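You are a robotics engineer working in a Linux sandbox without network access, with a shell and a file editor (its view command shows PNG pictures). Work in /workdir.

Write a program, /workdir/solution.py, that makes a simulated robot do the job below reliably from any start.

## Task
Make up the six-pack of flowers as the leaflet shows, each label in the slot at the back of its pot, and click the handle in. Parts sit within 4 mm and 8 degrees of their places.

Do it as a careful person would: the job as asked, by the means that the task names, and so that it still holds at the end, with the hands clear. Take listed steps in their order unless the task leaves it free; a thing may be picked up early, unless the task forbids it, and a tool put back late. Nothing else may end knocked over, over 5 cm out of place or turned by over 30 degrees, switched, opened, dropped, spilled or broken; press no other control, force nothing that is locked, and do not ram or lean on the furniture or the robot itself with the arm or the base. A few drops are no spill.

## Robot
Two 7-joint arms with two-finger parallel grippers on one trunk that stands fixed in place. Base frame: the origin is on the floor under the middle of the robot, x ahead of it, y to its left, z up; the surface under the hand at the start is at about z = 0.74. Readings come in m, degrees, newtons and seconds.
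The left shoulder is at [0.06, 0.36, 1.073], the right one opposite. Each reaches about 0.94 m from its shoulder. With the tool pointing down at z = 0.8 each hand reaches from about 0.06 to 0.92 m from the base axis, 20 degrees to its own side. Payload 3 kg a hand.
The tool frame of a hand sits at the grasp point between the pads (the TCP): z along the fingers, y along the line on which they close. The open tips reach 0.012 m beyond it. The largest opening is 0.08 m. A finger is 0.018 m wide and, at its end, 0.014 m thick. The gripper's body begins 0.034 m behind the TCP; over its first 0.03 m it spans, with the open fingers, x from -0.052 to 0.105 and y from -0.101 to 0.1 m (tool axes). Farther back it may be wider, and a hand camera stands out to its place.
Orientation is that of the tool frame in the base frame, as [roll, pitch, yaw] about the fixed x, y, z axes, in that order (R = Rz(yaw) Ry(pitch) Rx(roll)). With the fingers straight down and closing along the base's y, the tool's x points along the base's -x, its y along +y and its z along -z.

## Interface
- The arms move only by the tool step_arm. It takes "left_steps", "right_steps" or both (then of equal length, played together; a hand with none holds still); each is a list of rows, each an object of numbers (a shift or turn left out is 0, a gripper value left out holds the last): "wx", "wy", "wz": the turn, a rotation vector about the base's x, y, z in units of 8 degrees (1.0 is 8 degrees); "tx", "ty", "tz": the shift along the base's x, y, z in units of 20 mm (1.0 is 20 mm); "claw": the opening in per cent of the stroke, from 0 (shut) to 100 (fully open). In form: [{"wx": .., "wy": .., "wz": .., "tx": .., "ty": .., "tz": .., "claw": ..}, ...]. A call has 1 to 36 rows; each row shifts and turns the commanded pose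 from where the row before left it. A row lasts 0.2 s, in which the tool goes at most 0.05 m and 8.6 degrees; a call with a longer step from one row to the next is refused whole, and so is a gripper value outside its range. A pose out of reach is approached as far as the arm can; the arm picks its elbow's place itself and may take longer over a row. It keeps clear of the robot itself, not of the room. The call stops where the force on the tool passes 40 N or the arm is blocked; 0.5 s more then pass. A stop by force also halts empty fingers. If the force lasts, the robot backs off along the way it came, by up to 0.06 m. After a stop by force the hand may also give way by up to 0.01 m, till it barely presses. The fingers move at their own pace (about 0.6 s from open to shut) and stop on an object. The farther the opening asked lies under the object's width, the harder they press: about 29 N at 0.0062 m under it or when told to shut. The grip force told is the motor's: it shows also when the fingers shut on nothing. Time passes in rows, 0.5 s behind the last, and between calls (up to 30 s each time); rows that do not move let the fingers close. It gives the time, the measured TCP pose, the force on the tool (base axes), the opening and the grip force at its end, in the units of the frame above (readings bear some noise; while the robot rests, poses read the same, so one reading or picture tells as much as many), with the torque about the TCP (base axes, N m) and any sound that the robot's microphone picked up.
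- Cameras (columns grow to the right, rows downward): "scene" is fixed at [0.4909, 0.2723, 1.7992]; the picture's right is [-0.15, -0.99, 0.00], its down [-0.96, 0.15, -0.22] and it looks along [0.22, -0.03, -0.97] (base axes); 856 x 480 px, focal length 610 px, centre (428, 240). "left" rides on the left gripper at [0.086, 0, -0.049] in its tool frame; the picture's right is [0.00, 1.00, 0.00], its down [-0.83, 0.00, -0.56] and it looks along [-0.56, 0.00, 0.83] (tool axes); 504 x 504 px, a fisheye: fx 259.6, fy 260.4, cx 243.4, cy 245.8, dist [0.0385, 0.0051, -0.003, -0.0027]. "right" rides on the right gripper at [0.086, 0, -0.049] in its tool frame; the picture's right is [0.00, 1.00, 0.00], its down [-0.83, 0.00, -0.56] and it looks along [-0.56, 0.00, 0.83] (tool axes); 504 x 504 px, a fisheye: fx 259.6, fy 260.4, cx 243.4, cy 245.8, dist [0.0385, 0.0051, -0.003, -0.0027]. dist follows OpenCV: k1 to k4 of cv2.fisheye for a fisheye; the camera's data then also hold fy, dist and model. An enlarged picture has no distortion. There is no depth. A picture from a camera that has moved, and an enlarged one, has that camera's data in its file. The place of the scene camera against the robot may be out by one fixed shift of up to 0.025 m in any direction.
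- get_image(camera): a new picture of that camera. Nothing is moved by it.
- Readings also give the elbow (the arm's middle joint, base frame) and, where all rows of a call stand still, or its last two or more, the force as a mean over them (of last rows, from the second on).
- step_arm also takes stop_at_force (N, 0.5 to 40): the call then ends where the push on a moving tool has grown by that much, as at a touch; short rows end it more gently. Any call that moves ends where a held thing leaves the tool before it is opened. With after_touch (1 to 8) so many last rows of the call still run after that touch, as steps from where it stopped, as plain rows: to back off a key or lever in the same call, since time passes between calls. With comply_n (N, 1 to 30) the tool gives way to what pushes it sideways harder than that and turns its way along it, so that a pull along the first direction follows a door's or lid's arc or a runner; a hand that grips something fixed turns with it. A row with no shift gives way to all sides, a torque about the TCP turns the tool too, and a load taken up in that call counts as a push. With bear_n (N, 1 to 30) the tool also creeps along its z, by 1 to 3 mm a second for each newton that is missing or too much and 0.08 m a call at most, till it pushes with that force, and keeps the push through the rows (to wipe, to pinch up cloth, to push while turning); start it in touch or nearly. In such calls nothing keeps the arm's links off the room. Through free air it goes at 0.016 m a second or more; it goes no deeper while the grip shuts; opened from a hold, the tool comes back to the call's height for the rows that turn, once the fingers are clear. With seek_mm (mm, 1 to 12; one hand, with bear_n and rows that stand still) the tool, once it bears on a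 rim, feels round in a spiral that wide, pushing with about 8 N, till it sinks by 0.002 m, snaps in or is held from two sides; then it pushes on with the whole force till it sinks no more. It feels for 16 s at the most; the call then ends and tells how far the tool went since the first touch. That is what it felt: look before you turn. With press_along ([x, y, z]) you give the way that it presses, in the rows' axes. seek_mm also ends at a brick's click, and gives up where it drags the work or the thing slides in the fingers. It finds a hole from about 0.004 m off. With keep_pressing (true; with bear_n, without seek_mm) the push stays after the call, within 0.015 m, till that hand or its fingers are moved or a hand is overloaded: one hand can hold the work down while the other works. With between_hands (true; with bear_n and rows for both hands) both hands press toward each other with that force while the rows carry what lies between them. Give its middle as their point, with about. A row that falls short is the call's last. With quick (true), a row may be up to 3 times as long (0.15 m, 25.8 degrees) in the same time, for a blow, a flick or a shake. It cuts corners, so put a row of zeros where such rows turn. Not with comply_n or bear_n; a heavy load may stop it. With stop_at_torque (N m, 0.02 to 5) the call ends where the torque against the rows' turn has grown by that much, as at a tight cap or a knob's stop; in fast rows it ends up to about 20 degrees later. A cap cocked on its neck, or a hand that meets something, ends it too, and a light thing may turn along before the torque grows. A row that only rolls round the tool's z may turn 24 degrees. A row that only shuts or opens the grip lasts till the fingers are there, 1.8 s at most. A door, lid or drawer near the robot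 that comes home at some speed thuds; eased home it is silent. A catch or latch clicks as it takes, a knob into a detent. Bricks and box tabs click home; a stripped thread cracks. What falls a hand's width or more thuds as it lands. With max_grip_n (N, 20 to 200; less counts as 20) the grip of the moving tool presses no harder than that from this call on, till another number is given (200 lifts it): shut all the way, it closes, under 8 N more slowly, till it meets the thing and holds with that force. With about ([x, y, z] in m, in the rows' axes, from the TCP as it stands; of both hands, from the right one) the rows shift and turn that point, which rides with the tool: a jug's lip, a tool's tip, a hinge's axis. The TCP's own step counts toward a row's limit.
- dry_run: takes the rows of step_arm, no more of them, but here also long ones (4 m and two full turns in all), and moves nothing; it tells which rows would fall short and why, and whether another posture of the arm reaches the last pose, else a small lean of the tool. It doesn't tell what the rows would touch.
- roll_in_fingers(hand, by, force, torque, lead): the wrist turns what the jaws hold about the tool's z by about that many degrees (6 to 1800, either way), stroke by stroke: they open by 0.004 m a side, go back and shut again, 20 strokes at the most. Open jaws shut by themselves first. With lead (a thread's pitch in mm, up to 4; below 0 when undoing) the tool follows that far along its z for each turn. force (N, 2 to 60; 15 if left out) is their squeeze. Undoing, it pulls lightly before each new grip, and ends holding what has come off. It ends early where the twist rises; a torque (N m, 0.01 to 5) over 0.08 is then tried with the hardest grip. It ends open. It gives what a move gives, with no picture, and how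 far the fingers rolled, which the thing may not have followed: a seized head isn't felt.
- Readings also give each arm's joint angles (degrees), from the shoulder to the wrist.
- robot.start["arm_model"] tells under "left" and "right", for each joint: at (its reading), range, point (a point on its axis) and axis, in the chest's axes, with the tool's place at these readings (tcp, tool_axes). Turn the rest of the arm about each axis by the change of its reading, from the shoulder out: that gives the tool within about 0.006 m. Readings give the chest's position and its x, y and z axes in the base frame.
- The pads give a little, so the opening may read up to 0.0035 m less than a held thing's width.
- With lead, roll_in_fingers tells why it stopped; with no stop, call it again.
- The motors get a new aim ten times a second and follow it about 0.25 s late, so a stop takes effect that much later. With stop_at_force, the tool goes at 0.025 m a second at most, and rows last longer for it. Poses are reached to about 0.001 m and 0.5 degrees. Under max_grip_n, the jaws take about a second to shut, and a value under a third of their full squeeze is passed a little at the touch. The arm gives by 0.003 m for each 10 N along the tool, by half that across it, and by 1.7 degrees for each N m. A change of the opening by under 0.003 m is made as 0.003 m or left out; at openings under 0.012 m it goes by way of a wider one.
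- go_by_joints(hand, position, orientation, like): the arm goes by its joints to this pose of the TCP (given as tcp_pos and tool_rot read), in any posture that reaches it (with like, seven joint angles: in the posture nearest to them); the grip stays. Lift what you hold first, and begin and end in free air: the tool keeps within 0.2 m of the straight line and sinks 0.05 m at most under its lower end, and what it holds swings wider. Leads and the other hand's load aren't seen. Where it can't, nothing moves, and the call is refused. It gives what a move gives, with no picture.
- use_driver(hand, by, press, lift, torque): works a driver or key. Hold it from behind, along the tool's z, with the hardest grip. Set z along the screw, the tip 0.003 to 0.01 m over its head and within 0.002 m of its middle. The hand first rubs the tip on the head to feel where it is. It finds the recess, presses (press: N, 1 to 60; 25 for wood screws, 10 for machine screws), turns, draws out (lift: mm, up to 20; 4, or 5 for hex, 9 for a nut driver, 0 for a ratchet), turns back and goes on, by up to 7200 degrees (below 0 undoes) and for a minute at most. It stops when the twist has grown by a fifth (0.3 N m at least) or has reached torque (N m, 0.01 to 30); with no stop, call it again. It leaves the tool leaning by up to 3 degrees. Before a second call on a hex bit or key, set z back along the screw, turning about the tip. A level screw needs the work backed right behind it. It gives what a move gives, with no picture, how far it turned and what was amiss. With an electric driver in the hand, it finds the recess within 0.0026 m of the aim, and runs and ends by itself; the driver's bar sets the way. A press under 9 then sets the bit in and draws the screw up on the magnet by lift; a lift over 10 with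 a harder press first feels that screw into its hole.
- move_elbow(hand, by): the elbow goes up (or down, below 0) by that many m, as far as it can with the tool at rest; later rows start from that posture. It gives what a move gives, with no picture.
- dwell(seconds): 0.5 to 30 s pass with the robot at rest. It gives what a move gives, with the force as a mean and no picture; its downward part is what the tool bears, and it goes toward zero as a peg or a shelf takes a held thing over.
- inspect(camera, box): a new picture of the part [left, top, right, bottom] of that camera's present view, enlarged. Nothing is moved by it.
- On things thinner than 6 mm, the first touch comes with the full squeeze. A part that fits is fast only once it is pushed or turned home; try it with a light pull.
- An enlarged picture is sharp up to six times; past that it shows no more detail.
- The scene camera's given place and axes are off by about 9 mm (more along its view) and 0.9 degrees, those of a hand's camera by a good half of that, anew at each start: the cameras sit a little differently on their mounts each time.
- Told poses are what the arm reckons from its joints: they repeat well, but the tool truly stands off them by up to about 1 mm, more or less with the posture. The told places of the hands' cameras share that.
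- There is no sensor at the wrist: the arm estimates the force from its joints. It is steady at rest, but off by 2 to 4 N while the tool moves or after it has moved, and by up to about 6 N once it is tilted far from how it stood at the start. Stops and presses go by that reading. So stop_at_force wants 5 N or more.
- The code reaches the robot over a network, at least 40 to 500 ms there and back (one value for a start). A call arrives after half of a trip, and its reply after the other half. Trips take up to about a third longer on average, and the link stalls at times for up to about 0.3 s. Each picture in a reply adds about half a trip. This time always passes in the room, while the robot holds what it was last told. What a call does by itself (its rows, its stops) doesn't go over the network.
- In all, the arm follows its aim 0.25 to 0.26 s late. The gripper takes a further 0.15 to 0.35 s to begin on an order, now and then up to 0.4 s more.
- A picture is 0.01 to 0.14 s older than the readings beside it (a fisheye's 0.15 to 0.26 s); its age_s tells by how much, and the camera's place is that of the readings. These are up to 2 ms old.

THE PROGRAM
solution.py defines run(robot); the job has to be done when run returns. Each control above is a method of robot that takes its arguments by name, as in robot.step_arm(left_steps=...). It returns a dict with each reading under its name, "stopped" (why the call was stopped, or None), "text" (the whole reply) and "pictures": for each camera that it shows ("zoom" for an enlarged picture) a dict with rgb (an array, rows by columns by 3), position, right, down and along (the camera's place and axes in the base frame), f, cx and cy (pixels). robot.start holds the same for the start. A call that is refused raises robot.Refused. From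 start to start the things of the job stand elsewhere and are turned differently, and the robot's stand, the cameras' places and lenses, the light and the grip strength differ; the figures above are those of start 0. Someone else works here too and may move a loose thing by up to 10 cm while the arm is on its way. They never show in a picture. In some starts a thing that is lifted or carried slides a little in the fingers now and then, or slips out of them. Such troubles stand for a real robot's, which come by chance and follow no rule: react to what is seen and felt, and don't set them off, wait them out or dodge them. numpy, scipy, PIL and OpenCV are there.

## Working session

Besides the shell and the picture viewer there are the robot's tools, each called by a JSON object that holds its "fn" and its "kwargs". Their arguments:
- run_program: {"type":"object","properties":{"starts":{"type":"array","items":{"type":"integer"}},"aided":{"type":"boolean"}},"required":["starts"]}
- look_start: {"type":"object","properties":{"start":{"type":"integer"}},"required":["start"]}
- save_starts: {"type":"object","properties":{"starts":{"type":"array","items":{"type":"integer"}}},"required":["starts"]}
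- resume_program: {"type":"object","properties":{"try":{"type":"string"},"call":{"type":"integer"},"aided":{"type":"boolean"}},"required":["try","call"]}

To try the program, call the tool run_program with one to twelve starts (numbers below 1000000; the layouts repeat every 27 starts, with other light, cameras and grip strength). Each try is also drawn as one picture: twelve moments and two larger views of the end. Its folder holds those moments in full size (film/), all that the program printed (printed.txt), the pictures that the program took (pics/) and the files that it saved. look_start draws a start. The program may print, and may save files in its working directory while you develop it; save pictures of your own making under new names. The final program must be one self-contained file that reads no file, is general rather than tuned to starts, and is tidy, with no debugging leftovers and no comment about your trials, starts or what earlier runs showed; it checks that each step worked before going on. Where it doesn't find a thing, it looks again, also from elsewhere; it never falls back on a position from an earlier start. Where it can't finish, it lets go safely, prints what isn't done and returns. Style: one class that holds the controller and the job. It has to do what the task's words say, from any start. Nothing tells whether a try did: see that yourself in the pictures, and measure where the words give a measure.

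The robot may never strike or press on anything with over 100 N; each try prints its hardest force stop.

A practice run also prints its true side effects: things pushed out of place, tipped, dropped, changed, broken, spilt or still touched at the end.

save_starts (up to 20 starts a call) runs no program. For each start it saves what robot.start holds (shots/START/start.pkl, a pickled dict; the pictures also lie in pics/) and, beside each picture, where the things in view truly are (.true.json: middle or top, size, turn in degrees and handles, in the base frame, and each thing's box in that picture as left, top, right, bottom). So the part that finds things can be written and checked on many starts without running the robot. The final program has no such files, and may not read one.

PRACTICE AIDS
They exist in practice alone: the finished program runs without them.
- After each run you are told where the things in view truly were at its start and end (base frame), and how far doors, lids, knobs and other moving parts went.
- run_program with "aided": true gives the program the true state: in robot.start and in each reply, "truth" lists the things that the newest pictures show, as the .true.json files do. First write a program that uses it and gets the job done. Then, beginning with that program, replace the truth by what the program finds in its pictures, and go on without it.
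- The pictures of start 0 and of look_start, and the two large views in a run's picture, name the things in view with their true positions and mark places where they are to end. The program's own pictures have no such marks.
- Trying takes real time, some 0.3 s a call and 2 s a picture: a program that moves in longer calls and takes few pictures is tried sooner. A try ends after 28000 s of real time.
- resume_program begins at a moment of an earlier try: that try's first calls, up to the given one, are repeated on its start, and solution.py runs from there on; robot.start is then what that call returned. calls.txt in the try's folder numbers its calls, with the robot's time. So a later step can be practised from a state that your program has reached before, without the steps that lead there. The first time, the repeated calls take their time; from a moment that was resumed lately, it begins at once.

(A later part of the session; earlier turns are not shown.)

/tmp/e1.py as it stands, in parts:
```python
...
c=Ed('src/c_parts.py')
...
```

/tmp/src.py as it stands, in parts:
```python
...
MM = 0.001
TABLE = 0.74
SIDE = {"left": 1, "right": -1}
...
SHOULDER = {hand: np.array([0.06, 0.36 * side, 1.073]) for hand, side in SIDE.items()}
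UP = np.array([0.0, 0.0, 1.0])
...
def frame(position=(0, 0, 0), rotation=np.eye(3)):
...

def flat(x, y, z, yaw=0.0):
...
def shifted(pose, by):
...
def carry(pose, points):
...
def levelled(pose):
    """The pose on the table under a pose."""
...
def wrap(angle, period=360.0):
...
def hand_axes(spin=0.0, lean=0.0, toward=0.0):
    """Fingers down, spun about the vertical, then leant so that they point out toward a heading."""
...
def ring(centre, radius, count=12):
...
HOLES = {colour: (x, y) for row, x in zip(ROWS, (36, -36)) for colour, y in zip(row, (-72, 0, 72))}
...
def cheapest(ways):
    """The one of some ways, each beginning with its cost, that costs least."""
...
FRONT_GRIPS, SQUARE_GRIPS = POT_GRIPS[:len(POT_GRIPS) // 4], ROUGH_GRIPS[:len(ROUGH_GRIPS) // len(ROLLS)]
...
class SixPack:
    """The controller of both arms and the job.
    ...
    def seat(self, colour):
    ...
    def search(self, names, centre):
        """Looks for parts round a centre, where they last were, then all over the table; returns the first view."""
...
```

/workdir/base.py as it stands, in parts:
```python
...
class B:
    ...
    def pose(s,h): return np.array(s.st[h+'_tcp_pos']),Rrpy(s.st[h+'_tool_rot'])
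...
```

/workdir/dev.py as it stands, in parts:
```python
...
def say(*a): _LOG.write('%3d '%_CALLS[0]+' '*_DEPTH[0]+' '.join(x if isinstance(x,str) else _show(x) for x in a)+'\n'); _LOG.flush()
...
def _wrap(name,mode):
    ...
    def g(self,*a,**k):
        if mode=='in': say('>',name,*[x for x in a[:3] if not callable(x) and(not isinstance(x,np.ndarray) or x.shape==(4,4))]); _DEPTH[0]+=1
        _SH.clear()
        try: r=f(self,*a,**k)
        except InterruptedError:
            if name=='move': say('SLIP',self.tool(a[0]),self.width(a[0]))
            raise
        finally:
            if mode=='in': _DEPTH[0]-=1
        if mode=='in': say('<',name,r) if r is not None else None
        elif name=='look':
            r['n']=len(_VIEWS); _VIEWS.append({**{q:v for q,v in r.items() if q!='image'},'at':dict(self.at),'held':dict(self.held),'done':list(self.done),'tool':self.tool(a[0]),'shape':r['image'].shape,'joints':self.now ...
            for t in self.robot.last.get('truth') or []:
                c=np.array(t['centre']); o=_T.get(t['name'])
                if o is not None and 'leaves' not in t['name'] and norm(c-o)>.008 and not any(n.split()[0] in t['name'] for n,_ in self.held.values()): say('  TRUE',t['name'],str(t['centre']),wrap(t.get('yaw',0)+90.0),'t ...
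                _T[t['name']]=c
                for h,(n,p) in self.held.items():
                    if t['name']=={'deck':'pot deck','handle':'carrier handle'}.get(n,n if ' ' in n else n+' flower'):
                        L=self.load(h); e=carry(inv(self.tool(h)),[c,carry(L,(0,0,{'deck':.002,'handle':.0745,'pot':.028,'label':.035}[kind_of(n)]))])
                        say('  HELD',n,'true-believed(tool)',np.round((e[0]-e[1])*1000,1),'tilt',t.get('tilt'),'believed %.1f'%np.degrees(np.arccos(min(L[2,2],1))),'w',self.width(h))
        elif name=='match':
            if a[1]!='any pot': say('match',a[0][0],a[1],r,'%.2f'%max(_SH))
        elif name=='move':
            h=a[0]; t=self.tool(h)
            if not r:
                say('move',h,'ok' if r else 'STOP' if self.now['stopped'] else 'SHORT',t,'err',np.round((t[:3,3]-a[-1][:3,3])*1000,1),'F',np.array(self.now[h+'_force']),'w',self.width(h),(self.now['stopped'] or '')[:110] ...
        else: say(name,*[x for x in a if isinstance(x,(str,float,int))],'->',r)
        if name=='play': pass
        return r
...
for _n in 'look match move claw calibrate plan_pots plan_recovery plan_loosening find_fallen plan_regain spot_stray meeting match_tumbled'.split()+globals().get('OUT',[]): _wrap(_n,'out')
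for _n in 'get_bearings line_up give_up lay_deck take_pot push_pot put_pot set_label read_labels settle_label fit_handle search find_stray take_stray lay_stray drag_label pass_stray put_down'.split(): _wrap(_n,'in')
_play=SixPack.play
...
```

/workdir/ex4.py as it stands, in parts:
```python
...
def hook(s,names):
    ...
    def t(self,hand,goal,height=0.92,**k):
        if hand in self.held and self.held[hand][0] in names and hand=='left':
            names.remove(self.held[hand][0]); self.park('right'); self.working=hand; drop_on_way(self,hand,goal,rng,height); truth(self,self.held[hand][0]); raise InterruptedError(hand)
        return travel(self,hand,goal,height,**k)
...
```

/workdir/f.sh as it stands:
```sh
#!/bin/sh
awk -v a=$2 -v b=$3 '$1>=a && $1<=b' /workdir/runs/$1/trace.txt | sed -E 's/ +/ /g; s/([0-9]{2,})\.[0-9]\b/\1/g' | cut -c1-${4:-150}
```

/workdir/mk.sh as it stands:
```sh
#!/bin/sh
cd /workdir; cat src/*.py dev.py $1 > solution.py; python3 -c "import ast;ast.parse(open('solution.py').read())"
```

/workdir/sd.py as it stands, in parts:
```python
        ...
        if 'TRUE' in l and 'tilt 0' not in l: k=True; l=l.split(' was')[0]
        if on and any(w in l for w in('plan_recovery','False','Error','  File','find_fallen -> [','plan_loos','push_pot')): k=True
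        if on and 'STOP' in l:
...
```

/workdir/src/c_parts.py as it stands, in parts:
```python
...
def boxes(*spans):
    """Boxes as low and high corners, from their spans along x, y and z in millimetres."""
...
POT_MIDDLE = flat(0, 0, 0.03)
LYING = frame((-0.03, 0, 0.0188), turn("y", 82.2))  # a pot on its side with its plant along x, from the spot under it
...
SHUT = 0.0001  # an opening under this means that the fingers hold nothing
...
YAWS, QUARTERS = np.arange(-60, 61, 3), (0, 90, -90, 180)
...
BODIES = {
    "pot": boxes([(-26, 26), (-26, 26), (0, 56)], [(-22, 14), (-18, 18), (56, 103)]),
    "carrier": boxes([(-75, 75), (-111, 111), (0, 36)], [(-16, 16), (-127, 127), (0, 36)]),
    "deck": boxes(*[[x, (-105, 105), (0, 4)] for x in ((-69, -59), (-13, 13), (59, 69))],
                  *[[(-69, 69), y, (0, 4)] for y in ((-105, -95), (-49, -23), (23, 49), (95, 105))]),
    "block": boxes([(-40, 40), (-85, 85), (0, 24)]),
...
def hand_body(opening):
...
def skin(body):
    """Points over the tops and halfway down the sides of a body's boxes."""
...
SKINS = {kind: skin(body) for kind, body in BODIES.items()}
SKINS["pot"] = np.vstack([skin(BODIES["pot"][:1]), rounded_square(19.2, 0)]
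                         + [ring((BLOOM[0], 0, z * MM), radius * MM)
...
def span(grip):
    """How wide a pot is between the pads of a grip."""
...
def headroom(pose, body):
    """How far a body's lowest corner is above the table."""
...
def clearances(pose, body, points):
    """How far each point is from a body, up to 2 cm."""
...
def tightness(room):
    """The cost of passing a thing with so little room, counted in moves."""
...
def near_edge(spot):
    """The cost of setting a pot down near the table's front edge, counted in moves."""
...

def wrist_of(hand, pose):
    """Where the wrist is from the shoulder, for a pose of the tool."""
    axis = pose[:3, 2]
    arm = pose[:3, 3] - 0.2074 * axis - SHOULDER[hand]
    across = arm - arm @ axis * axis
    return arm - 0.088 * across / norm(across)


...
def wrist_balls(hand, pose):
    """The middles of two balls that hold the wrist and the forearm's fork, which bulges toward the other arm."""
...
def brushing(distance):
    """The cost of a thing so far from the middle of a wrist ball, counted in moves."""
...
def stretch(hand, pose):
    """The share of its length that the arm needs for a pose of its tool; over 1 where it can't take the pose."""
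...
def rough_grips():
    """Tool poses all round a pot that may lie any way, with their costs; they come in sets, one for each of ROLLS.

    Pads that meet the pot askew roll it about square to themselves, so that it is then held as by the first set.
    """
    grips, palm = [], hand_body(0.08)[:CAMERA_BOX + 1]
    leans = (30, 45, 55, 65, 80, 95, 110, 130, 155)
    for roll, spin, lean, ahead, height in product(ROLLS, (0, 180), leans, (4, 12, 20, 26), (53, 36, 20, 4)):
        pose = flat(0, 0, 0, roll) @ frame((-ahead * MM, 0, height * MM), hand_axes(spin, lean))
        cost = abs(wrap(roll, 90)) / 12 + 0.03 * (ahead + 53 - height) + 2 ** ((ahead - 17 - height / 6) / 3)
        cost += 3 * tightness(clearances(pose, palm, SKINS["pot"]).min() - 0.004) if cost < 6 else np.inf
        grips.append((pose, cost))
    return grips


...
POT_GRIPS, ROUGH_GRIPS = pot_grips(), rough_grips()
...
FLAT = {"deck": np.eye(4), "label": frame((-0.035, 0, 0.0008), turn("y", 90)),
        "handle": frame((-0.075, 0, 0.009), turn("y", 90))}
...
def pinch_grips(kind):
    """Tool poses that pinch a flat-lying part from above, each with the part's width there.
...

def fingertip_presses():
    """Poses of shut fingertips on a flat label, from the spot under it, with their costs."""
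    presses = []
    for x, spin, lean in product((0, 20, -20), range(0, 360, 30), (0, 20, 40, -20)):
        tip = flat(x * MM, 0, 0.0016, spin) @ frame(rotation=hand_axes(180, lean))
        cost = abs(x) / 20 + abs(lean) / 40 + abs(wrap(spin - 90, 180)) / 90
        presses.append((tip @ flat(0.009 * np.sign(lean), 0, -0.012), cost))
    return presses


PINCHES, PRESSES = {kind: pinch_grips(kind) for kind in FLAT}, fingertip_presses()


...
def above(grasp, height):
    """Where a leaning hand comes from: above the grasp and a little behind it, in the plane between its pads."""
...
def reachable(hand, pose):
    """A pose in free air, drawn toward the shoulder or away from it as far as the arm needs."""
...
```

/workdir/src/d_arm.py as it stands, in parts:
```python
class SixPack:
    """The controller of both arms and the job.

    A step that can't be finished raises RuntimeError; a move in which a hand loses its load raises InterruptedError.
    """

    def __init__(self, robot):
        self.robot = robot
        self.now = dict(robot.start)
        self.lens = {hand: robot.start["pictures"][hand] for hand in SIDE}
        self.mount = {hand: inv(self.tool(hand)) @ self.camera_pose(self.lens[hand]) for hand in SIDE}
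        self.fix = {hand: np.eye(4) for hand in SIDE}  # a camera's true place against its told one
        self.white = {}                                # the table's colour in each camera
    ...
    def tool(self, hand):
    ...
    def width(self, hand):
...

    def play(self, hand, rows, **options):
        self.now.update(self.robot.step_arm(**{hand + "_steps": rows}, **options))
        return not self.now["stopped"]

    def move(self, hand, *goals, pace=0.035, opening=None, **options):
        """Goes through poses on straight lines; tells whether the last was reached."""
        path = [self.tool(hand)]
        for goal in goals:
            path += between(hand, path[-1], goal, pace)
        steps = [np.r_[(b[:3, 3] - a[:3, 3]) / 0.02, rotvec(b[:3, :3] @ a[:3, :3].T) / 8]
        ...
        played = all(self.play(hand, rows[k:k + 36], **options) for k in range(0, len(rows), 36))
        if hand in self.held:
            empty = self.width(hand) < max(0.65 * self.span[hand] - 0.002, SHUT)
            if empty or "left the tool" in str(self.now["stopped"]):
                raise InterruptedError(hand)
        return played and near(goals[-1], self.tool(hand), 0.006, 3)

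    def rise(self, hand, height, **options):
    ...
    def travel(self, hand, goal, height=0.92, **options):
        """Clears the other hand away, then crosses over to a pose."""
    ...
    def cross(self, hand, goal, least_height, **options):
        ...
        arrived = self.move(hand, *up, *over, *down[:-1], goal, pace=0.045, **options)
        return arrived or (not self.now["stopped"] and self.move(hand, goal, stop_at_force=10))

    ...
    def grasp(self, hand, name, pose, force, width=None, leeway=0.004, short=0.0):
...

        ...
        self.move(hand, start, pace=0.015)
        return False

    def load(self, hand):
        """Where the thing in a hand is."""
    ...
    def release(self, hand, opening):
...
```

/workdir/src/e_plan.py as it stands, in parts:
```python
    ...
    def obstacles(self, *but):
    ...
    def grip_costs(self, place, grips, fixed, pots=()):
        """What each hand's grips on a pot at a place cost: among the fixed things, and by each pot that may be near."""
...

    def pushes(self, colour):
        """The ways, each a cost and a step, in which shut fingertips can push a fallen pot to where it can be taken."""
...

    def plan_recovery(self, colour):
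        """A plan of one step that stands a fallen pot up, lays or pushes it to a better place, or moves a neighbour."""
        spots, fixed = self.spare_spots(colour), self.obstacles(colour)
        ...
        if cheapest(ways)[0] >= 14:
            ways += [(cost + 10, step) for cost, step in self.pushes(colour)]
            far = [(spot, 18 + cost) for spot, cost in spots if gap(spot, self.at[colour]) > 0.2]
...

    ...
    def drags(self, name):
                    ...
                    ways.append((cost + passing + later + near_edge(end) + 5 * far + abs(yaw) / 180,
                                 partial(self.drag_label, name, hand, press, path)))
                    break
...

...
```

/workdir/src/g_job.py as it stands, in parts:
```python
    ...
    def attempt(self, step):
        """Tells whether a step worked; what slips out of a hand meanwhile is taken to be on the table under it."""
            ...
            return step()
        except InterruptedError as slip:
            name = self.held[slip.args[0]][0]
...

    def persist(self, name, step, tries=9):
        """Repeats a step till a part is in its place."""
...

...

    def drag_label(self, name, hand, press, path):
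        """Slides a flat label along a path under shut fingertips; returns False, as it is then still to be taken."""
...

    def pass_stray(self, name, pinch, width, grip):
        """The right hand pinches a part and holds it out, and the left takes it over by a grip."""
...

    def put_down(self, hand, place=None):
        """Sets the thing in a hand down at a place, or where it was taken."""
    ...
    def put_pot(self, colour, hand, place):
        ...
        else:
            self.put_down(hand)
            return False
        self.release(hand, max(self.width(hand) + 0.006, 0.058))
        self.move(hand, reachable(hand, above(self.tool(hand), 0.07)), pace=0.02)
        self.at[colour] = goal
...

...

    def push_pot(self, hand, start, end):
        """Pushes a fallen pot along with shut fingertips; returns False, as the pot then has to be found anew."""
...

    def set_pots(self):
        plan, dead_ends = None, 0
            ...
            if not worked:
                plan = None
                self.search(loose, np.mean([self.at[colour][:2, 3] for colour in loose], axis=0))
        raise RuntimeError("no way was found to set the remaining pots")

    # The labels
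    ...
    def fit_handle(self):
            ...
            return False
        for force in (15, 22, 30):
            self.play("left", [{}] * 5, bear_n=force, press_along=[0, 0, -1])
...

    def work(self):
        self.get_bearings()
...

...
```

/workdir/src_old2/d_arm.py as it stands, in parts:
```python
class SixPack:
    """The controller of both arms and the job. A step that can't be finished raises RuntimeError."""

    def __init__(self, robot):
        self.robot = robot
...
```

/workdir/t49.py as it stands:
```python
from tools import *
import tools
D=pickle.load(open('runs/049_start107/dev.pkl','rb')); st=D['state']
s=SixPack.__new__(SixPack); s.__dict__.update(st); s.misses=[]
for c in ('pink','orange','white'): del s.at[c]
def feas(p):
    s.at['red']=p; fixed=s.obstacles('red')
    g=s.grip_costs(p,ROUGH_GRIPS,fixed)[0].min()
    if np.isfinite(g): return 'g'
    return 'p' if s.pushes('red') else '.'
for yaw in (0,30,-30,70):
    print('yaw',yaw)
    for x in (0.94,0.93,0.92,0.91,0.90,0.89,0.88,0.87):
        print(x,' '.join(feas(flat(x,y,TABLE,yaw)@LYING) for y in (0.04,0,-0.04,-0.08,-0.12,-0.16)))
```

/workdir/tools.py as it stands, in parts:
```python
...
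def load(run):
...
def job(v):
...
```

```bash
cd /workdir && python3 - <<'E'
def rep(p,a,b):
    s=open(p).read(); assert s.count(a)==1,(p,a,s.count(a)); open(p,'w').write(s.replace(a,b))
def cut(p,a,b,new):
    s=open(p).read(); assert s.count(a)==1,(p,a); i=s.index(a); j=s.index(b,i); open(p,'w').write(s[:i]+new+s[j:])
C,D,E,G='src/c_parts.py','src/d_arm.py','src/e_plan.py','src/g_job.py'
rep(C,'''        cost = abs(wrap(roll, 90)) / 12 + 0.03 * (ahead + 53 - height) + 2 ** ((ahead - 17 - height / 6) / 3)
        cost += 3 * tightness(clearances(pose, palm, SKINS["pot"]).min() - 0.004) if cost < 6 else np.inf
''','''        skew = abs(wrap(roll, 90))
        cost = skew / 12 + 0.03 * (ahead + 53 - height) + 2 ** ((ahead - 17 - height / 6) / 3)
        holds = cost < 6 and skew * ahead < 400
        cost += 3 * tightness(clearances(pose, palm, SKINS["pot"]).min() - 0.004) if holds else np.inf
''')
rep(C,'''SKINS["pot"] = np''','''SKINS["handle"] = skin(boxes(*[[(-9, 9), (-121, 121), (z - 30, z)] for z in range(149, 0, -30)]))  # filled in
SKINS["pot"] = np''')
rep(C,'''def fingertip_presses():
    """Poses of shut fingertips on a flat label, from the spot under it, with their costs."""
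    presses = []
    for x, spin, lean in product((0, 20, -20), range(0, 360, 30), (0, 20, 40, -20)):
        tip = flat(x * MM, 0, 0.0016, spin) @ frame(rotation=hand_axes(180, lean))
        cost = abs(x) / 20 + abs(lean) / 40 + abs(wrap(spin - 90, 180)) / 90
        presses.append((tip @ flat(0.009 * np.sign(lean), 0, -0.012), cost))
    return presses


PINCHES, PRESSES = {kind: pinch_grips(kind) for kind in FLAT}, fingertip_presses()
''','''def fingertips_on(point, toward, lean):
    """The pose of a shut hand that leans toward a heading and touches a point from above."""
    return flat(*point, toward) @ frame(rotation=hand_axes(180, lean)) @ flat(0.009 * np.sign(lean), 0, -0.012)


PINCHES = {kind: pinch_grips(kind) for kind in FLAT}
# The fingertips on a flat label, from the spot under it, with their costs.
PRESSES = [(fingertips_on((x * MM, 0, 0.0016), spin, lean), abs(x / 20) + abs(lean / 40) + abs(spin % 180 / 90 - 1))
           for x, spin, lean in product((0, 20, -20), range(0, 360, 30), (0, 20, 40, -20))]
''')
rep(C,'''def wrist_of(hand, pose):''','''def bearing(hand, point):
    """The heading from a hand's shoulder to a point."""
    return np.degrees(np.arctan2(*(point - SHOULDER[hand])[1::-1]))


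def wrist_of(hand, pose):''')
cut(E,'    def pushes(self, colour):','    def plan_recovery','''    def pushes(self, colour, way):
        """How shut fingertips can push a fallen pot along a way: each a cost, a step, a hand and its path."""
        pot, shut = self.at[colour], hand_body(0)
        own, aims = carry(pot, SKINS["pot"]), ((30, 10), (30, 20), (50, 22), (50, 30))
        for hand, spin, lean, (z, lift) in product(SIDE, range(0, 360, 30), (0, 20, 40), aims):
            aim = carry(pot, (0, 0, z * MM)) + lift * MM * UP
            touch = frame(aim, hand_axes(spin, lean, bearing(hand, aim)))
            starts = (shifted(touch, -back * way) for back in np.arange(0.035, 0.07, 0.005))
            start = next((pose for pose in starts if clearances(pose, shut, own).min() > 0.004), None)
            if start is not None:
                yield (lift + lean) / 30, self.push, hand, [start, touch, shifted(touch, 0.025 * way)]

    def pulls(self, colour, way):
        """The same for fingertips that bear on the pot's upper wall, which they can do from farther off."""
        wall = max((self.at[colour] @ flat(0, 0, 0, quarter) for quarter in QUARTERS), key=lambda pose: pose[2, 0])
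        for hand, lean, y, z in product(SIDE, (25, 40, 50), (-8, 0, 8), (10, 22, 34)):
            aim = carry(wall, np.array([19.2 + z / 10, y, z]) * MM)
            path = [shifted(fingertips_on(aim, bearing(hand, aim), lean), far * way) for far in (0, 0.03, 0.06)]
            yield 2 + 30 * (1 - wall[2, 0]) + (abs(y) + abs(z - 26)) / 20, partial(self.drag, colour), hand, path

    def shoves(self, colour):
        """The ways, each a cost and a step, to push or pull a fallen pot to where it can be taken."""
        pot, fixed, shut, ways = self.at[colour], self.obstacles(colour), hand_body(0), []
        lying = flat(*(pot @ POT_MIDDLE)[:2, 3], TABLE, np.degrees(np.arctan2(pot[1, 2], pot[0, 2]))) @ LYING
        for way in ring((0, 0, 0), 1, 16):
            end = shifted(lying, 0.06 * way)
            room = min(clearances(shifted(pot, far * way), BODIES["pot"][:1], fixed).min() for far in (0.03, 0.06))
            outside, outside_then = cdist([lying[:2, 3], end[:2, 3]], self.ground).min(1)
            if outside_then > max(0.05, outside - 0.02) or room < 0.002:
                continue
            later = min(self.grip_costs(end, ROUGH_GRIPS, fixed)[0].min(), 20 + 50 * outside_then) + near_edge(end)
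            past_plant = way @ pot[:3, 2] > -0.5
            for cost, step, hand, path in [*self.pulls(colour, way), *(self.pushes(colour, way) if past_plant else ())]:
                if all(stretch(hand, pose) < 0.997 for pose in path):
                    room = min(min(clearances(pose, shut, fixed).min(), headroom(pose, shut)) for pose in path)
                    wrist = min(cdist(wrist_balls(hand, pose), fixed).min() for pose in path)
                    ways.append((later + cost + 2 * tightness(room - 0.002) + brushing(wrist),
                                 partial(step, hand, path)))
        return [way for way in ways if np.isfinite(way[0])]

''')
rep(E,'self.pushes(colour)]','self.shoves(colour)]')
rep(E,'lays or pushes it to','lays or shoves it to')
rep(E,'partial(self.drag_label, name, hand, press, path)','partial(self.drag, name, hand, [pose @ press for pose in path])')
cut(G,'    def drag_label(','    def pass_stray','''    def drag(self, name, hand, path):
        """Slides a part along under shut fingertips; returns False, as it then has to be found anew."""
        self.travel(hand, shifted(path[0], 0.02 * UP), opening=0)
        self.move(hand, shifted(path[0], -0.008 * UP), pace=0.002, stop_at_force=7)
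        higher = self.tool(hand)[2, 3] - path[0][2, 3] - 0.0015
        if abs(higher) < 0.012:
            self.move(hand, *(shifted(pose, higher * UP) for pose in path[1:]), pace=0.008, stop_at_force=18)
            self.at[name] = self.tool(hand) @ inv(path[0]) @ self.at[name]
        self.rise(hand, 0.04, opening=0.05)
        return False

''')
cut(G,'    def push_pot(','    def set_pots','''    def push(self, hand, path):
        """Pushes a fallen pot along with shut fingertips; returns False, as it then has to be found anew."""
        self.travel(hand, reachable(hand, above(path[0], 0.07)), opening=0)
        if self.move(hand, path[0], stop_at_force=6):
            self.move(hand, path[-1], stop_at_force=8)
        self.move(hand, reachable(hand, above(self.tool(hand), 0.07)), pace=0.02, opening=0.07)
        return False

''')
cut(G,'        for force in (15, 22, 30):','    def work','''        forces = [15, 22, 30]
        while not any(sound in self.now["text"].partition("heard:")[2] for sound in ("snap", "click")):
            if not forces:
                return False
            self.play("left", [{}] * 5, bear_n=forces.pop(0), press_along=[0, 0, -1])
        self.release("left", 0.04)
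        self.rise("left", 0.08, pace=0.03)
        return True

''')
cut(G,'        except InterruptedError as slip:','    def persist','''        except InterruptedError:
            for hand in filter(self.lost_load, SIDE):
                name = self.held[hand][0]
                self.release(hand, 0.07)
                self.at[name] = levelled(self.at[name])
                self.stray.add(name)
            return False

''')
rep(G,'''        else:
            self.put_down(hand)
            return False
''','''        else:
            return False
''')
rep(G,'''                plan = None
                self.search(loose''','''                plan = None
                for hand in list(self.held):
                    self.attempt(partial(self.put_down, hand))
                self.search(loose''')
cut(D,'        if hand in self.held:\n            empty','        return played and','''        bumped = "stop_at_force" not in options and (not played or norm(self.now[hand + "_force"]) > 20)
        if bumped or self.lost_load(hand):
            raise InterruptedError(f"the {hand} hand met something or lost its load")
''')
rep(D,'''    def play(self''','''    def lost_load(self, hand):
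        return hand in self.held and ("left the tool" in str(self.now["stopped"])
                                      or self.width(hand) < max(0.65 * self.span[hand] - 0.002, SHUT))

    def play(self''')
rep(D,'arrived or (not self.now["stopped"] and self.move(hand, goal, stop_at_force=10))','arrived or self.move(hand, goal, stop_at_force=10)')
rep(D,'''    A step that can't be finished raises RuntimeError; a move in which a hand loses its load raises InterruptedError.
''','''    A step that can't be finished raises RuntimeError.
    A move in which a hand loses its load, or meets something that it wasn't feeling for, raises InterruptedError.
''')
rep('dev.py',"take_pot push_pot put_pot","take_pot push put_pot"); rep('dev.py',"drag_label","drag")
rep('dev.py',"say('SLIP',","say('SLIP' if self.lost_load(a[0]) else 'BUMP Error',")
rep('sd.py',"'push_pot'","'> push','> drag'")
E
python3 lint.py; cat src/*.py | awk 'length>120{print NR": "length}'; sed -i "s/s.pushes('red')/s.shoves('red')/; s/(0.94,0.93,0.92,0.91,0.90,0.89,0.88,0.87)/(0.96,0.95,0.94,0.93,0.92,0.91,0.90,0.89)/" t49.py; python3 t49.py > /tmp/m1.txt; pr -4 -t -w 100 /tmp/m1.txt
```

```text
unused ['run'] []
no method set()
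1882 lines; triple blanks 0
yaw 0			 yaw 30			  yaw -30		   yaw 70
0.96 . . . . . g	 0.96 . . . . . g	  0.96 . . . . . p	   0.96 . . . . . .
0.95 . . . . g g	 0.95 . . . . g g	  0.95 . . . . p g	   0.95 . . . . p p
0.94 . . . p g g	 0.94 . . . p g g	  0.94 . . . p p g	   0.94 . . . . p p
0.93 p . p g g g	 0.93 . . . g g g	  0.93 . . . p g g	   0.93 . . . p p p
0.92 g . g g g g	 0.92 p . g g g g	  0.92 g . p g g g	   0.92 . . p p g g
0.91 g p g g g g	 0.91 p g g g g g	  0.91 g g p g g g	   0.91 p p p g g g
0.9 g g g g g g		 0.9 p g g g g g	  0.9 g g g g g g	   0.9 p p p g g g
0.89 g g g g g g	 0.89 g g g g g g	  0.89 g g g g g g	   0.89 p p g g g g
```

```bash
cd /workdir && cat > t51.py <<'E'
from tools import *
new=SKINS['handle']; old=skin(BODIES['handle']); out=[]
for d in sorted(glob.glob('runs/0[2345]*')):
    try: V=pickle.load(open(d+'/dev.pkl','rb'))['views']; v=next(v for v in V if 'handle' in v['at'] and 'deck' in v['done'])
    except: continue
    s=job(v); s.misses=[]; c=[]
    for sk in (old,new):
        SKINS['handle']=sk; c.append(max(s.grip_costs(s.seat(k),FRONT_GRIPS,s.obstacles(*HOLES))[0][0].min() for k in ('red','white')))
    out.append((round(c[1],2),round(c[0],2),d[5:]))
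print(len(out)); print([(float(a),float(b),c) for a,b,c in sorted(out)[-8:]])
E
python3 t51.py
cp drop2.py drop4.py; cat >> drop4.py <<'E'
_pr=SixPack.plan_recovery; _seen=set()
def _plan(self,colour):
    if colour not in _seen:
        _seen.add(colour)
        ways=[(c+20*(norm(w.args[-1][-1][:3,3]-SHOULDER[w.args[-2]])-norm(w.args[-1][0][:3,3]-SHOULDER[w.args[-2]]))-3*w.args[-1][0][2,2],w) for c,w in self.shoves(colour) if len(w.args)==3]
        if ways: return [cheapest(ways)[1]]
    return _pr(self,colour)
SixPack.plan_recovery=_plan
E
./mk.sh drop4.py
```

```text
80
[(0.23, 0.23, '043_start84'), (0.24, 0.24, '043_start81'), (inf, inf, '026_start61'), (inf, inf, '027_start61'), (inf, inf, '037_start83'), (inf, inf, '041_start83'), (inf, inf, '042_start83'), (inf, inf, '044_start81')]
```

{"fn": "run_program", "kwargs": {"starts": [113,114], "aided": true}}

```text
start 113: the program ran to its end; ended at 801 s after 266 calls; force stops 0; side effects: none; picture: runs/051_start113/film.png
truly, at the start (base frame, m): plant carrier middle [0.758, 0.188, 0.758], turned -90.0 degrees; pot deck middle [0.687, 0.534, 0.758], turned -114.0 degrees; red flower middle [0.898, -0.043, 0.768], turned -66.0 degrees; red label middle [0.582, 0.008, 0.78], turned -89.0 degrees; yellow flower middle [0.747, -0.192, 0.768], turned -112.0 degrees; yellow label middle [0.633, -0.046, 0.78], turned -89.0 degrees; purple flower middle [0.713, 0.012, 0.768], turned -76.0 degrees; purple label middle [0.632, 0.064, 0.78], turned -89.0 degrees; white flower middle [0.849, -0.208, 0.768], turned -100.0 degrees; white label middle [0.585, -0.047, 0.78], turned -89.0 degrees; orange flower middle [0.753, -0.103, 0.768], turned -116.0 degrees; orange label middle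 [0.584, 0.063, 0.78], turned -89.0 degrees; pink flower middle [0.906, 0.148, 0.768], turned -126.0 degrees; pink label middle [0.632, 0.009, 0.78], turned -89.0 degrees; carrier handle middle [0.9, 0.498, 0.819], turned -95.0 degrees; label block middle [0.607, 0.009, 0.752], turned -89.0 degrees
truly, at the end (base frame, m): plant carrier middle [0.758, 0.187, 0.758], turned -90.0 degrees; pot deck middle [0.758, 0.187, 0.771], turned -90.0 degrees; red flower middle [0.794, 0.259, 0.773], turned -90.0 degrees; red label middle [0.582, 0.008, 0.78], turned -89.0 degrees; yellow flower middle [0.794, 0.187, 0.773], turned -91.0 degrees; yellow label middle [0.633, -0.046, 0.78], turned -89.0 degrees; purple flower middle [0.793, 0.114, 0.773], turned -91.0 degrees; purple label middle [0.632, 0.064, 0.78], turned -89.0 degrees; white flower middle [0.722, 0.259, 0.773], turned -90.0 degrees; white label middle [0.585, -0.047, 0.78], turned -89.0 degrees; orange flower middle [0.722, 0.187, 0.773], turned -90.0 degrees; orange label middle [0.584, 0.063, 0.78], turned -89.0 degrees; pink flower middle [0.722, 0.116, 0.773], turned -90.0 degrees; pink label middle [0.632, 0.009, 0.78], turned -89.0 degrees; carrier handle middle [0.9, 0.498, 0.819], turned -95.0 degrees; white flower leaves middle [0.717, 0.259, 0.827], turned to -0.0 degrees (shut 0.0, open 75.0)
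truly, parts that move: purple flower leaves turns from 0 (shut) to 75 (open) degrees: -0 at the start, -0 to 0.1 on the way, 0 at the end; pink flower leaves turns from 0 (shut) to 75 (open) degrees: -0 at the start, -0 to -0 on the way, -0 at the end; orange flower leaves turns from 0 (shut) to 75 (open) degrees: -0 at the start, -0 to -0 on the way, -0 at the end; red flower leaves turns from 0 (shut) to 75 (open) degrees: 0 at the start, 0 to 0.1 on the way, 0 at the end; yellow flower leaves turns from 0 (shut) to 75 (open) degrees: 0 at the start, 0 to 0.2 on the way, 0 at the end; white flower leaves turns from 0 (shut) to 75 (open) degrees: -0 at the start, -0.1 to -0 on the way, -0 at the end

start 114: the program ran to its end; ended at 693 s after 254 calls; force stops 0; side effects: none; picture: runs/051_start114/film.png
truly, at the start (base frame, m): plant carrier middle [0.749, 0.238, 0.758], turned -99.0 degrees; pot deck middle [0.662, 0.547, 0.758], turned -93.0 degrees; red flower middle [0.834, -0.045, 0.768], turned -79.0 degrees; red label middle [0.594, -0.108, 0.78], turned -78.0 degrees; yellow flower middle [0.758, -0.181, 0.768], turned -72.0 degrees; yellow label middle [0.655, -0.151, 0.78], turned -78.0 degrees; purple flower middle [0.67, 0.04, 0.768], turned -58.0 degrees; purple label middle [0.632, -0.044, 0.78], turned -78.0 degrees; white flower middle [0.896, -0.166, 0.768], turned -120.0 degrees; white label middle [0.608, -0.161, 0.78], turned -78.0 degrees; orange flower middle [0.754, -0.089, 0.768], turned -69.0 degrees; orange label middle [0.585, -0.054, 0.78], turned -78.0 degrees; pink flower middle [0.831, 0.034, 0.768], turned -83.0 degrees; pink label middle [0.643, -0.097, 0.78], turned -78.0 degrees; carrier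 handle middle [0.821, 0.55, 0.819], turned -88.0 degrees; yellow flower leaves middle [0.754, -0.181, 0.822], turned to 0.0 degrees (shut 0.0, open 75.0)
truly, at the end (base frame, m): plant carrier middle [0.749, 0.238, 0.758], turned -99.0 degrees; pot deck middle [0.748, 0.237, 0.771], turned -99.0 degrees; red flower middle [0.795, 0.302, 0.773], turned -99.0 degrees; red label middle [0.594, -0.108, 0.78], turned -78.0 degrees; yellow flower middle [0.783, 0.231, 0.773], turned -99.0 degrees; yellow label middle [0.655, -0.151, 0.78], turned -78.0 degrees; purple flower middle [0.772, 0.161, 0.773], turned -99.0 degrees; purple label middle [0.632, -0.044, 0.78], turned -78.0 degrees; white flower middle [0.724, 0.314, 0.773], turned -99.0 degrees; white label middle [0.608, -0.161, 0.78], turned -78.0 degrees; orange flower middle [0.713, 0.243, 0.773], turned -99.0 degrees; orange label middle [0.585, -0.054, 0.78], turned -78.0 degrees; pink flower middle [0.702, 0.172, 0.773], turned -99.0 degrees; pink label middle [0.643, -0.097, 0.78], turned -78.0 degrees; carrier handle middle [0.821, 0.55, 0.819], turned -88.0 degrees; white flower leaves middle [0.719, 0.314, 0.827], turned to -0.0 degrees (shut 0.0, open 75.0)
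truly, parts that move: yellow flower leaves turns from 0 (shut) to 75 (open) degrees: 0 at the start, 0 to 0 on the way, 0 at the end; purple flower leaves turns from 0 (shut) to 75 (open) degrees: -0 at the start, -0 to 0.1 on the way, -0 at the end; orange flower leaves turns from 0 (shut) to 75 (open) degrees: -0 at the start, -0 to -0 on the way, -0 at the end; red flower leaves turns from 0 (shut) to 75 (open) degrees: 0 at the start, -0.1 to 0 on the way, 0 at the end; pink flower leaves turns from 0 (shut) to 75 (open) degrees: -0 at the start, -0 to 0.1 on the way, -0 at the end; white flower leaves turns from 0 (shut) to 75 (open) degrees: -0 at the start, -0.1 to -0 on the way, -0 at the end
```

```bash
cd /workdir && python3 sd.py 051 125 | grep -v "plan_loosening -> None\|^.... *> \|< drag\|< push" | head -120
```

```text
== 051_start113 266   800.6
 54 DROP pink 
 65 < take_pot False
 76 DROP purple 
104 DROP orange 
117 DROP red 
143 DROP yellow 
233 DROP white 
== 051_start114 254   692.5
 52 DROP purple 
 81 DROP yellow 
122 DROP orange 
150 DROP red 
192 DROP pink 
221 DROP white 
```

```bash
cd /workdir && sed -i "s/raise InterruptedError(hand)/self.now['stopped']='left the tool'; raise InterruptedError(hand)/" drop*.py ex3.py ex4.py && ./mk.sh drop4.py
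```

```text
(no output)
```

{"fn": "run_program", "kwargs": {"starts": [113,114], "aided": true}}

```text
start 113: the program ran to its end; ended at 1745 s after 498 calls; force stops 0; side effects: pack pot yellow on the floor; pack pot pink was dropped, not set down; pack pot red was dropped, not set down; pack pot yellow was dropped, not set down; picture: runs/052_start113/film.png
truly, at the start (base frame, m): plant carrier middle [0.758, 0.188, 0.758], turned -90.0 degrees; pot deck middle [0.687, 0.534, 0.758], turned -114.0 degrees; red flower middle [0.898, -0.043, 0.768], turned -66.0 degrees; red label middle [0.582, 0.008, 0.78], turned -89.0 degrees; yellow flower middle [0.747, -0.192, 0.768], turned -112.0 degrees; yellow label middle [0.633, -0.046, 0.78], turned -89.0 degrees; purple flower middle [0.713, 0.012, 0.768], turned -76.0 degrees; purple label middle [0.632, 0.064, 0.78], turned -89.0 degrees; white flower middle [0.849, -0.208, 0.768], turned -100.0 degrees; white label middle [0.585, -0.047, 0.78], turned -89.0 degrees; orange flower middle [0.753, -0.103, 0.768], turned -116.0 degrees; orange label middle [0.584, 0.063, 0.78], turned -89.0 degrees; pink flower middle [0.906, 0.148, 0.768], turned -126.0 degrees; pink label middle [0.632, 0.009, 0.78], turned -89.0 degrees; carrier handle middle [0.9, 0.498, 0.819], turned -95.0 degrees; label block middle [0.607, 0.009, 0.752], turned -89.0 degrees
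truly, at the end (base frame, m): plant carrier middle [0.757, 0.187, 0.758], turned -90.0 degrees; pot deck middle [0.757, 0.188, 0.771], turned -91.0 degrees; red flower middle [0.794, 0.26, 0.773], turned -91.0 degrees; red label middle [0.582, 0.008, 0.78], turned -89.0 degrees; yellow flower middle [0.284, -0.395, 0.023], turned 153.0 degrees; yellow label middle [0.633, -0.046, 0.78], turned -89.0 degrees; purple flower middle [0.793, 0.115, 0.773], turned -91.0 degrees; purple label middle [0.632, 0.064, 0.78], turned -89.0 degrees; white flower middle [0.849, -0.208, 0.768], turned -100.0 degrees; white label middle [0.585, -0.047, 0.78], turned -89.0 degrees; orange flower middle [0.795, 0.387, 0.768], turned -1.0 degrees; orange label middle [0.584, 0.063, 0.78], turned -89.0 degrees; pink flower middle [0.764, -0.012, 0.768], turned -103.0 degrees; pink label middle [0.632, 0.009, 0.78], turned -89.0 degrees; carrier handle middle [0.9, 0.498, 0.819], turned -95.0 degrees; deck rest middle [0.687, 0.534, 0.748], turned -114.0 degrees
truly, parts that move: purple flower leaves turns from 0 (shut) to 75 (open) degrees: -0 at the start, -0.9 to 0.1 on the way, -0 at the end; pink flower leaves turns from 0 (shut) to 75 (open) degrees: -0 at the start, -0.1 to -0 on the way, -0 at the end; orange flower leaves turns from 0 (shut) to 75 (open) degrees: -0 at the start, -0.4 to -0 on the way, -0 at the end; red flower leaves turns from 0 (shut) to 75 (open) degrees: 0 at the start, -0.5 to 0.1 on the way, 0 at the end; yellow flower leaves turns from 0 (shut) to 75 (open) degrees: 0 at the start, 0 to 0.2 on the way, 0.2 at the end; white flower leaves turns from 0 (shut) to 75 (open) degrees: -0 at the start, -0 to -0 on the way, -0 at the end
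 RuntimeError("not found: " + ", ".join(names))
RuntimeError: not found: yellow

Stopped: not found: yellow. Not done: yellow pot, pink pot, orange pot, white pot, purple label, yellow label, red label, pink label, orange label, white label, handle.

start 114: the program ran to its end; ended at 1950 s after 566 calls; force stops 0; side effects: pack pot white was dropped, not set down; pack pot pink was dropped, not set down; pack pot purple was dropped, not set down; pack pot yellow was dropped, not set down; picture: runs/052_start114/film.png
truly, at the start (base frame, m): plant carrier middle [0.749, 0.238, 0.758], turned -99.0 degrees; pot deck middle [0.662, 0.547, 0.758], turned -93.0 degrees; red flower middle [0.834, -0.045, 0.768], turned -79.0 degrees; red label middle [0.594, -0.108, 0.78], turned -78.0 degrees; yellow flower middle [0.758, -0.181, 0.768], turned -72.0 degrees; yellow label middle [0.655, -0.151, 0.78], turned -78.0 degrees; purple flower middle [0.67, 0.04, 0.768], turned -58.0 degrees; purple label middle [0.632, -0.044, 0.78], turned -78.0 degrees; white flower middle [0.896, -0.166, 0.768], turned -120.0 degrees; white label middle [0.608, -0.161, 0.78], turned -78.0 degrees; orange flower middle [0.754, -0.089, 0.768], turned -69.0 degrees; orange label middle [0.585, -0.054, 0.78], turned -78.0 degrees; pink flower middle [0.831, 0.034, 0.768], turned -83.0 degrees; pink label middle [0.643, -0.097, 0.78], turned -78.0 degrees; carrier handle middle [0.821, 0.55, 0.819], turned -88.0 degrees; yellow flower leaves middle [0.754, -0.181, 0.822], turned to 0.0 degrees (shut 0.0, open 75.0)
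truly, at the end (base frame, m): plant carrier middle [0.749, 0.238, 0.758], turned -99.0 degrees; pot deck middle [0.748, 0.238, 0.771], turned -99.0 degrees; red flower middle [0.795, 0.304, 0.773], turned -99.0 degrees; red label middle [0.594, -0.108, 0.78], turned -78.0 degrees; yellow flower middle [0.783, 0.233, 0.773], turned -99.0 degrees; yellow label middle [0.655, -0.151, 0.78], turned -78.0 degrees; purple flower middle [0.773, 0.162, 0.773], turned -99.0 degrees; purple label middle [0.632, -0.044, 0.78], turned -78.0 degrees; white flower middle [1.026, -0.116, 0.763], turned -55.0 degrees; white label middle [0.608, -0.162, 0.78], turned -78.0 degrees; orange flower middle [0.713, 0.244, 0.773], turned -99.0 degrees; orange label middle [0.585, -0.054, 0.78], turned -78.0 degrees; pink flower middle [0.702, 0.173, 0.773], turned -99.0 degrees; pink label middle [0.643, -0.098, 0.78], turned -78.0 degrees; carrier handle middle [0.821, 0.55, 0.819], turned -88.0 degrees; deck rest middle [0.662, 0.547, 0.748], turned -93.0 degrees
truly, parts that move: yellow flower leaves turns from 0 (shut) to 75 (open) degrees: 0 at the start, 0 to 0.5 on the way, 0 at the end; purple flower leaves turns from 0 (shut) to 75 (open) degrees: -0 at the start, -2.2 to 0.1 on the way, -0 at the end; pink flower leaves turns from 0 (shut) to 75 (open) degrees: -0 at the start, -0.5 to 0.1 on the way, -0 at the end; orange flower leaves turns from 0 (shut) to 75 (open) degrees: -0 at the start, -0 to -0 on the way, -0 at the end; red flower leaves turns from 0 (shut) to 75 (open) degrees: 0 at the start, -0.1 to 0.1 on the way, 0 at the end; white flower leaves turns from 0 (shut) to 75 (open) degrees: -0 at the start, -0.1 to -0 on the way, -0.1 at the end
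t the remaining pots")
RuntimeError: no way was found to set the remaining pots

Stopped: no way was found to set the remaining pots. Not done: white pot, purple label, yellow label, red label, pink label, orange label, white label, handle.
```

```bash
cd /workdir && python3 sd.py 052 125 | grep -v "plan_loosening -> None\|^.... *> \|< drag\|< push" | head -120
```

```text
== 052_start113 498   1745
 58 DROP pink 
 62 TRUE pink flower [0.828, 0.465, 0.763] 72 tilt 83
 78 TRUE pink flower [0.768, 0.464, 0.763] 72 tilt 83
 89 plan_recovery pink -> ((pink left [673 -253 740|0 0 -21]))
112 DROP purple 
116 TRUE purple flower [0.826, 0.011, 0.763] 116 tilt 83
134 plan_recovery purple -> ((purple left [629 332 758|0 82 -122]))
141 claw left 0 -> 0.0479
148 TRUE purple flower [0.612, 0.304, 0.763] -33 tilt 83
148 plan_recovery purple -> ((purple right [613 187 740|0 0 -7]))
155 < take_pot False
166 plan_recovery purple -> ((purple left [793 387 740|0 0 0]))
202 DROP orange 
206 TRUE orange flower [0.793, 0.184, 0.786] 0 tilt 48
219 plan_recovery orange -> ((orange left [793 387 740|0 0 0]))
227 SLIP 
243 < take_pot False
257 plan_recovery orange -> ((orange left [793 387 740|0 0 0]))
279 DROP red 
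282 TRUE red flower [0.938, -0.146, 0.763] 17 tilt 83
302 TRUE red flower [0.914, -0.091, 0.763] 17 tilt 83
311 plan_recovery red -> ((red right ([907 -72 795|180 -40 18] [879 -61 795|180 -40 18] [851 -49 795|180 -40 18])))
327 plan_recovery red -> ((red right ([902 -81 798|-180 -40 18] [875 -69 798|-180 -40 18] [847 -58 798|-180 -40 18])))
334 TRUE red flower [0.854, -0.068, 0.763] 17 tilt 83
343 plan_recovery red -> ((red right [643 223 758|0 82 173]))
360 TRUE red flower [0.617, 0.228, 0.763] -96 tilt 83
360 plan_recovery red -> ((red right [853 -53 740|0 0 -12]))
364 < take_pot False
375 plan_recovery red -> ((red right [823 -53 740|0 0 -13]))
393 < take_pot False
448 DROP yellow 
452 TRUE yellow flower [0.284, -0.395, 0.023] -117 tilt 83
469 plan_loosening -> ((yellow left [643 347 740|0 0 -0]))
472 < take_pot False
497 Error RuntimeError('not found: yellow')
== 052_start114 566   1949
 52 DROP purple 
 56 TRUE purple flower [0.732, 0.073, 0.763] 11 tilt 83
 69 TRUE purple flower [0.676, 0.051, 0.763] 11 tilt 83
 75 plan_recovery purple -> ((purple right [643 77 740|0 0 -11]))
113 DROP yellow 
116 TRUE yellow flower [0.779, 0.012, 0.763] -4 tilt 83
130 TRUE yellow flower [0.724, 0.036, 0.763] -3 tilt 83
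136 plan_recovery yellow -> ((yellow left [763 37 740|0 0 -11]))
144 claw left 0 -> 0.0547
176 DROP orange 
180 TRUE orange flower [0.788, -0.016, 0.763] -98 tilt 83
192 TRUE orange flower [0.764, -0.071, 0.763] -97 tilt 83
200 DROP red 
204 TRUE red flower [0.882, 0.105, 0.763] 63 tilt 83
237 plan_recovery red -> ((red right [673 77 740|0 0 -11]))
246 TRUE orange flower [0.673, 0.077, 0.828] -12 tilt 1
251 plan_recovery orange -> ((pink right [613 237 740|0 0 -5]))
260 DROP pink 
263 TRUE pink flower [0.745, -0.094, 0.763] -24 tilt 83
275 plan_recovery red -> ((red left ([881 96 797|180 -25 -17] [860 75 797|180 -25 -17] [838 54 797|180 -25 -17])))
295 plan_recovery red -> ((red left ([879 93 797|180 -25 -18] [851 81 797|180 -25 -18] [823 70 797|180 -25 -18])))
315 plan_recovery red -> ((red left ([878 92 797|180 -25 -18] [850 81 797|180 -25 -18] [822 69 797|180 -25 -18])))
335 plan_recovery red -> ((red left ([876 91 797|180 -25 -18] [848 80 797|180 -25 -18] [820 68 797|180 -25 -18])))
343 TRUE red flower [0.824, 0.081, 0.763] 64 tilt 83
355 plan_recovery red -> ((red left ([823 72 797|180 -25 -20] [811 44 797|180 -25 -20] [800 16 797|180 -25 -20])))
375 plan_recovery red -> ((red left ([823 69 797|180 -25 -20] [811 42 797|180 -25 -20] [800 14 797|180 -25 -20])))
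396 plan_recovery red -> ((red left ([822 69 797|180 -25 -20] [811 41 797|180 -25 -20] [799 13 797|180 -25 -20])))
416 plan_recovery red -> ((red left [643 234 758|0 82 174]))
423 claw left 0 -> 0.0486
431 TRUE red flower [0.615, 0.237, 0.763] 173 tilt 83
431 plan_recovery red -> ((red right [613 237 740|0 0 -5]))
464 plan_recovery pink -> ((pink right [793 -42 740|0 0 -13]))
471 claw right 0 -> 0.0553
511 < take_pot False
552 DROP white 
555 TRUE white flower [1.026, -0.116, 0.763] 35 tilt 83
555 plan_pots -> None
563 plan_recovery white -> None
565 plan_pots -> None
565 Error RuntimeError('no way was found to set the remaining pots')
```

```bash
cd /workdir && for d in runs/052_start11[34]; do grep -A2 "> drag" $d/trace.txt | grep -v "^--\|< drag" | sed -E 's/ +/ /g; s/([0-9]{2,})\.[0-9]\b/\1/g; s/\] \[.*//; s/\(.* hand\)//' | cut -c1-95 | paste - - ; done; ./f.sh 052_start113 440 452 | grep "take_pot\|DROP";  ./f.sh 052_start114 540 555 | grep "take_pot\|DROP"
```

```text
 71 > drag pink left ([824 456 798|180 -40 7.2	 73 move left STOP [824 456 801|-179 -40 6.8] err [ 0. 0.1 11] F [2.6 0.1 1. ] w 0 12 : touch; 
122 > drag purple right ([831 12 800|180 -25 25	124 move right STOP [831 12 800|-179 -25 25] err [ 0.5 -0.2 8.4] F [ 0.7 -1.2 -1.5] w 0 13 : to
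295 > drag red right ([929 -151 800|180 -40 13	298 move right STOP [930 -151 803|179 -40 13] err [ 1.4 0.5 10] F [ 1.5 -2.5 -0.3] w 0 14 : tou
311 > drag red right ([907 -72 795|180 -40 18	314 move right STOP [907 -73 798|179 -40 18] err [ 0.7 -0.2 11] F [ 0.5 -1.1 -0.1] w 0 12 : tou
327 > drag red right ([902 -81 798|-180 -40 18	330 move right STOP [903 -80 801|179 -40 18] err [ 0.8 0.5 11. ] F [ 0.3 -1. 1.1] w 0 12 : touc
 63 > drag purple right ([729 81 798|180 -40 33	 65 move right STOP [730 80 802|180 -40 33] err [ 0.7 -0.6 12] F [-1. 0.3 0.6] w 0 12 : touch; 
122 > drag yellow left ([786 14 800|180 -40 -25	125 move left STOP [786 14 803|179 -40 -25] err [ 0.3 -0.7 10] F [-0.9 1.7 -1.5] w 0 14 : touch
186 > drag orange right ([780 -6.1 798|180 -40 26	188 move right STOP [781 -6.0 801|-179 -39 25] err [ 1.1 0.1 11] F [-0.4 0. 0.2] w 0 13 : touch
217 > drag red left ([763 -61 798|180 -40 -30	220 move left STOP [764 -61 801|179 -40 -30] err [ 0.6 0.4 11. ] F [ 0. 0.3 -0.6] w 0 13 : touc
275 > drag red left ([881 96 797|180 -25 -17	278 move left STOP [882 96 801|179 -25 -17] err [ 0.7 0.4 11] F [-0.9 -0.4 -0.9] w 0 12 : touch
295 > drag red left ([879 93 797|180 -25 -18	298 move left STOP [880 94 801|-179 -24 -18] err [ 0.9 0.7 11] F [-1.3 0.1 1.9] w 0 12 : touch;
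315 > drag red left ([878 92 797|180 -25 -18	318 move left STOP [878 91 801|-179 -24 -18] err [ 0.5 -0.7 11] F [ 0.7 -0.7 0.7] w 0 11 : touc
335 > drag red left ([876 91 797|180 -25 -18	338 move left STOP [876 90 801|-179 -25 -18] err [ 0.2 -1.5 11] F [0.1 1.4 0.4] w 0 12 : touch;
355 > drag red left ([823 72 797|180 -25 -20	358 move left STOP [823 71 801|179 -25 -20] err [ 0.7 -0.3 11] F [-1.1 0.1 -0.4] w 0 12 : touch
375 > drag red left ([823 69 797|180 -25 -20	378 move left STOP [822 69 801|-179 -25 -21] err [-0.8 -0.1 11] F [-1.2 1. -0.1] w 0 12 : touch
396 > drag red left ([822 69 797|180 -25 -20	399 move left STOP [823 67 801|180 -24 -20] err [ 0.5 -1.3 11] F [-0.7 0.9 -0.7] w 0 13 : touch
447 > drag pink left ([750 -87 797|180 -25 -32	450 move left STOP [750 -87 801|-179 -24 -32] err [ 0. -0.2 11] F [-1.2 0. 0.4] w 0.0007 12 : t
441 > take_pot yellow left None
447 < take_pot True
448 DROP yellow [730 -194 867|-19 12 -23]
544 > take_pot white right [853 -2.3 740|0.0 0.0 -11]
551 < take_pot True
552 DROP white [906 -131 871|14 -13 -28]
```

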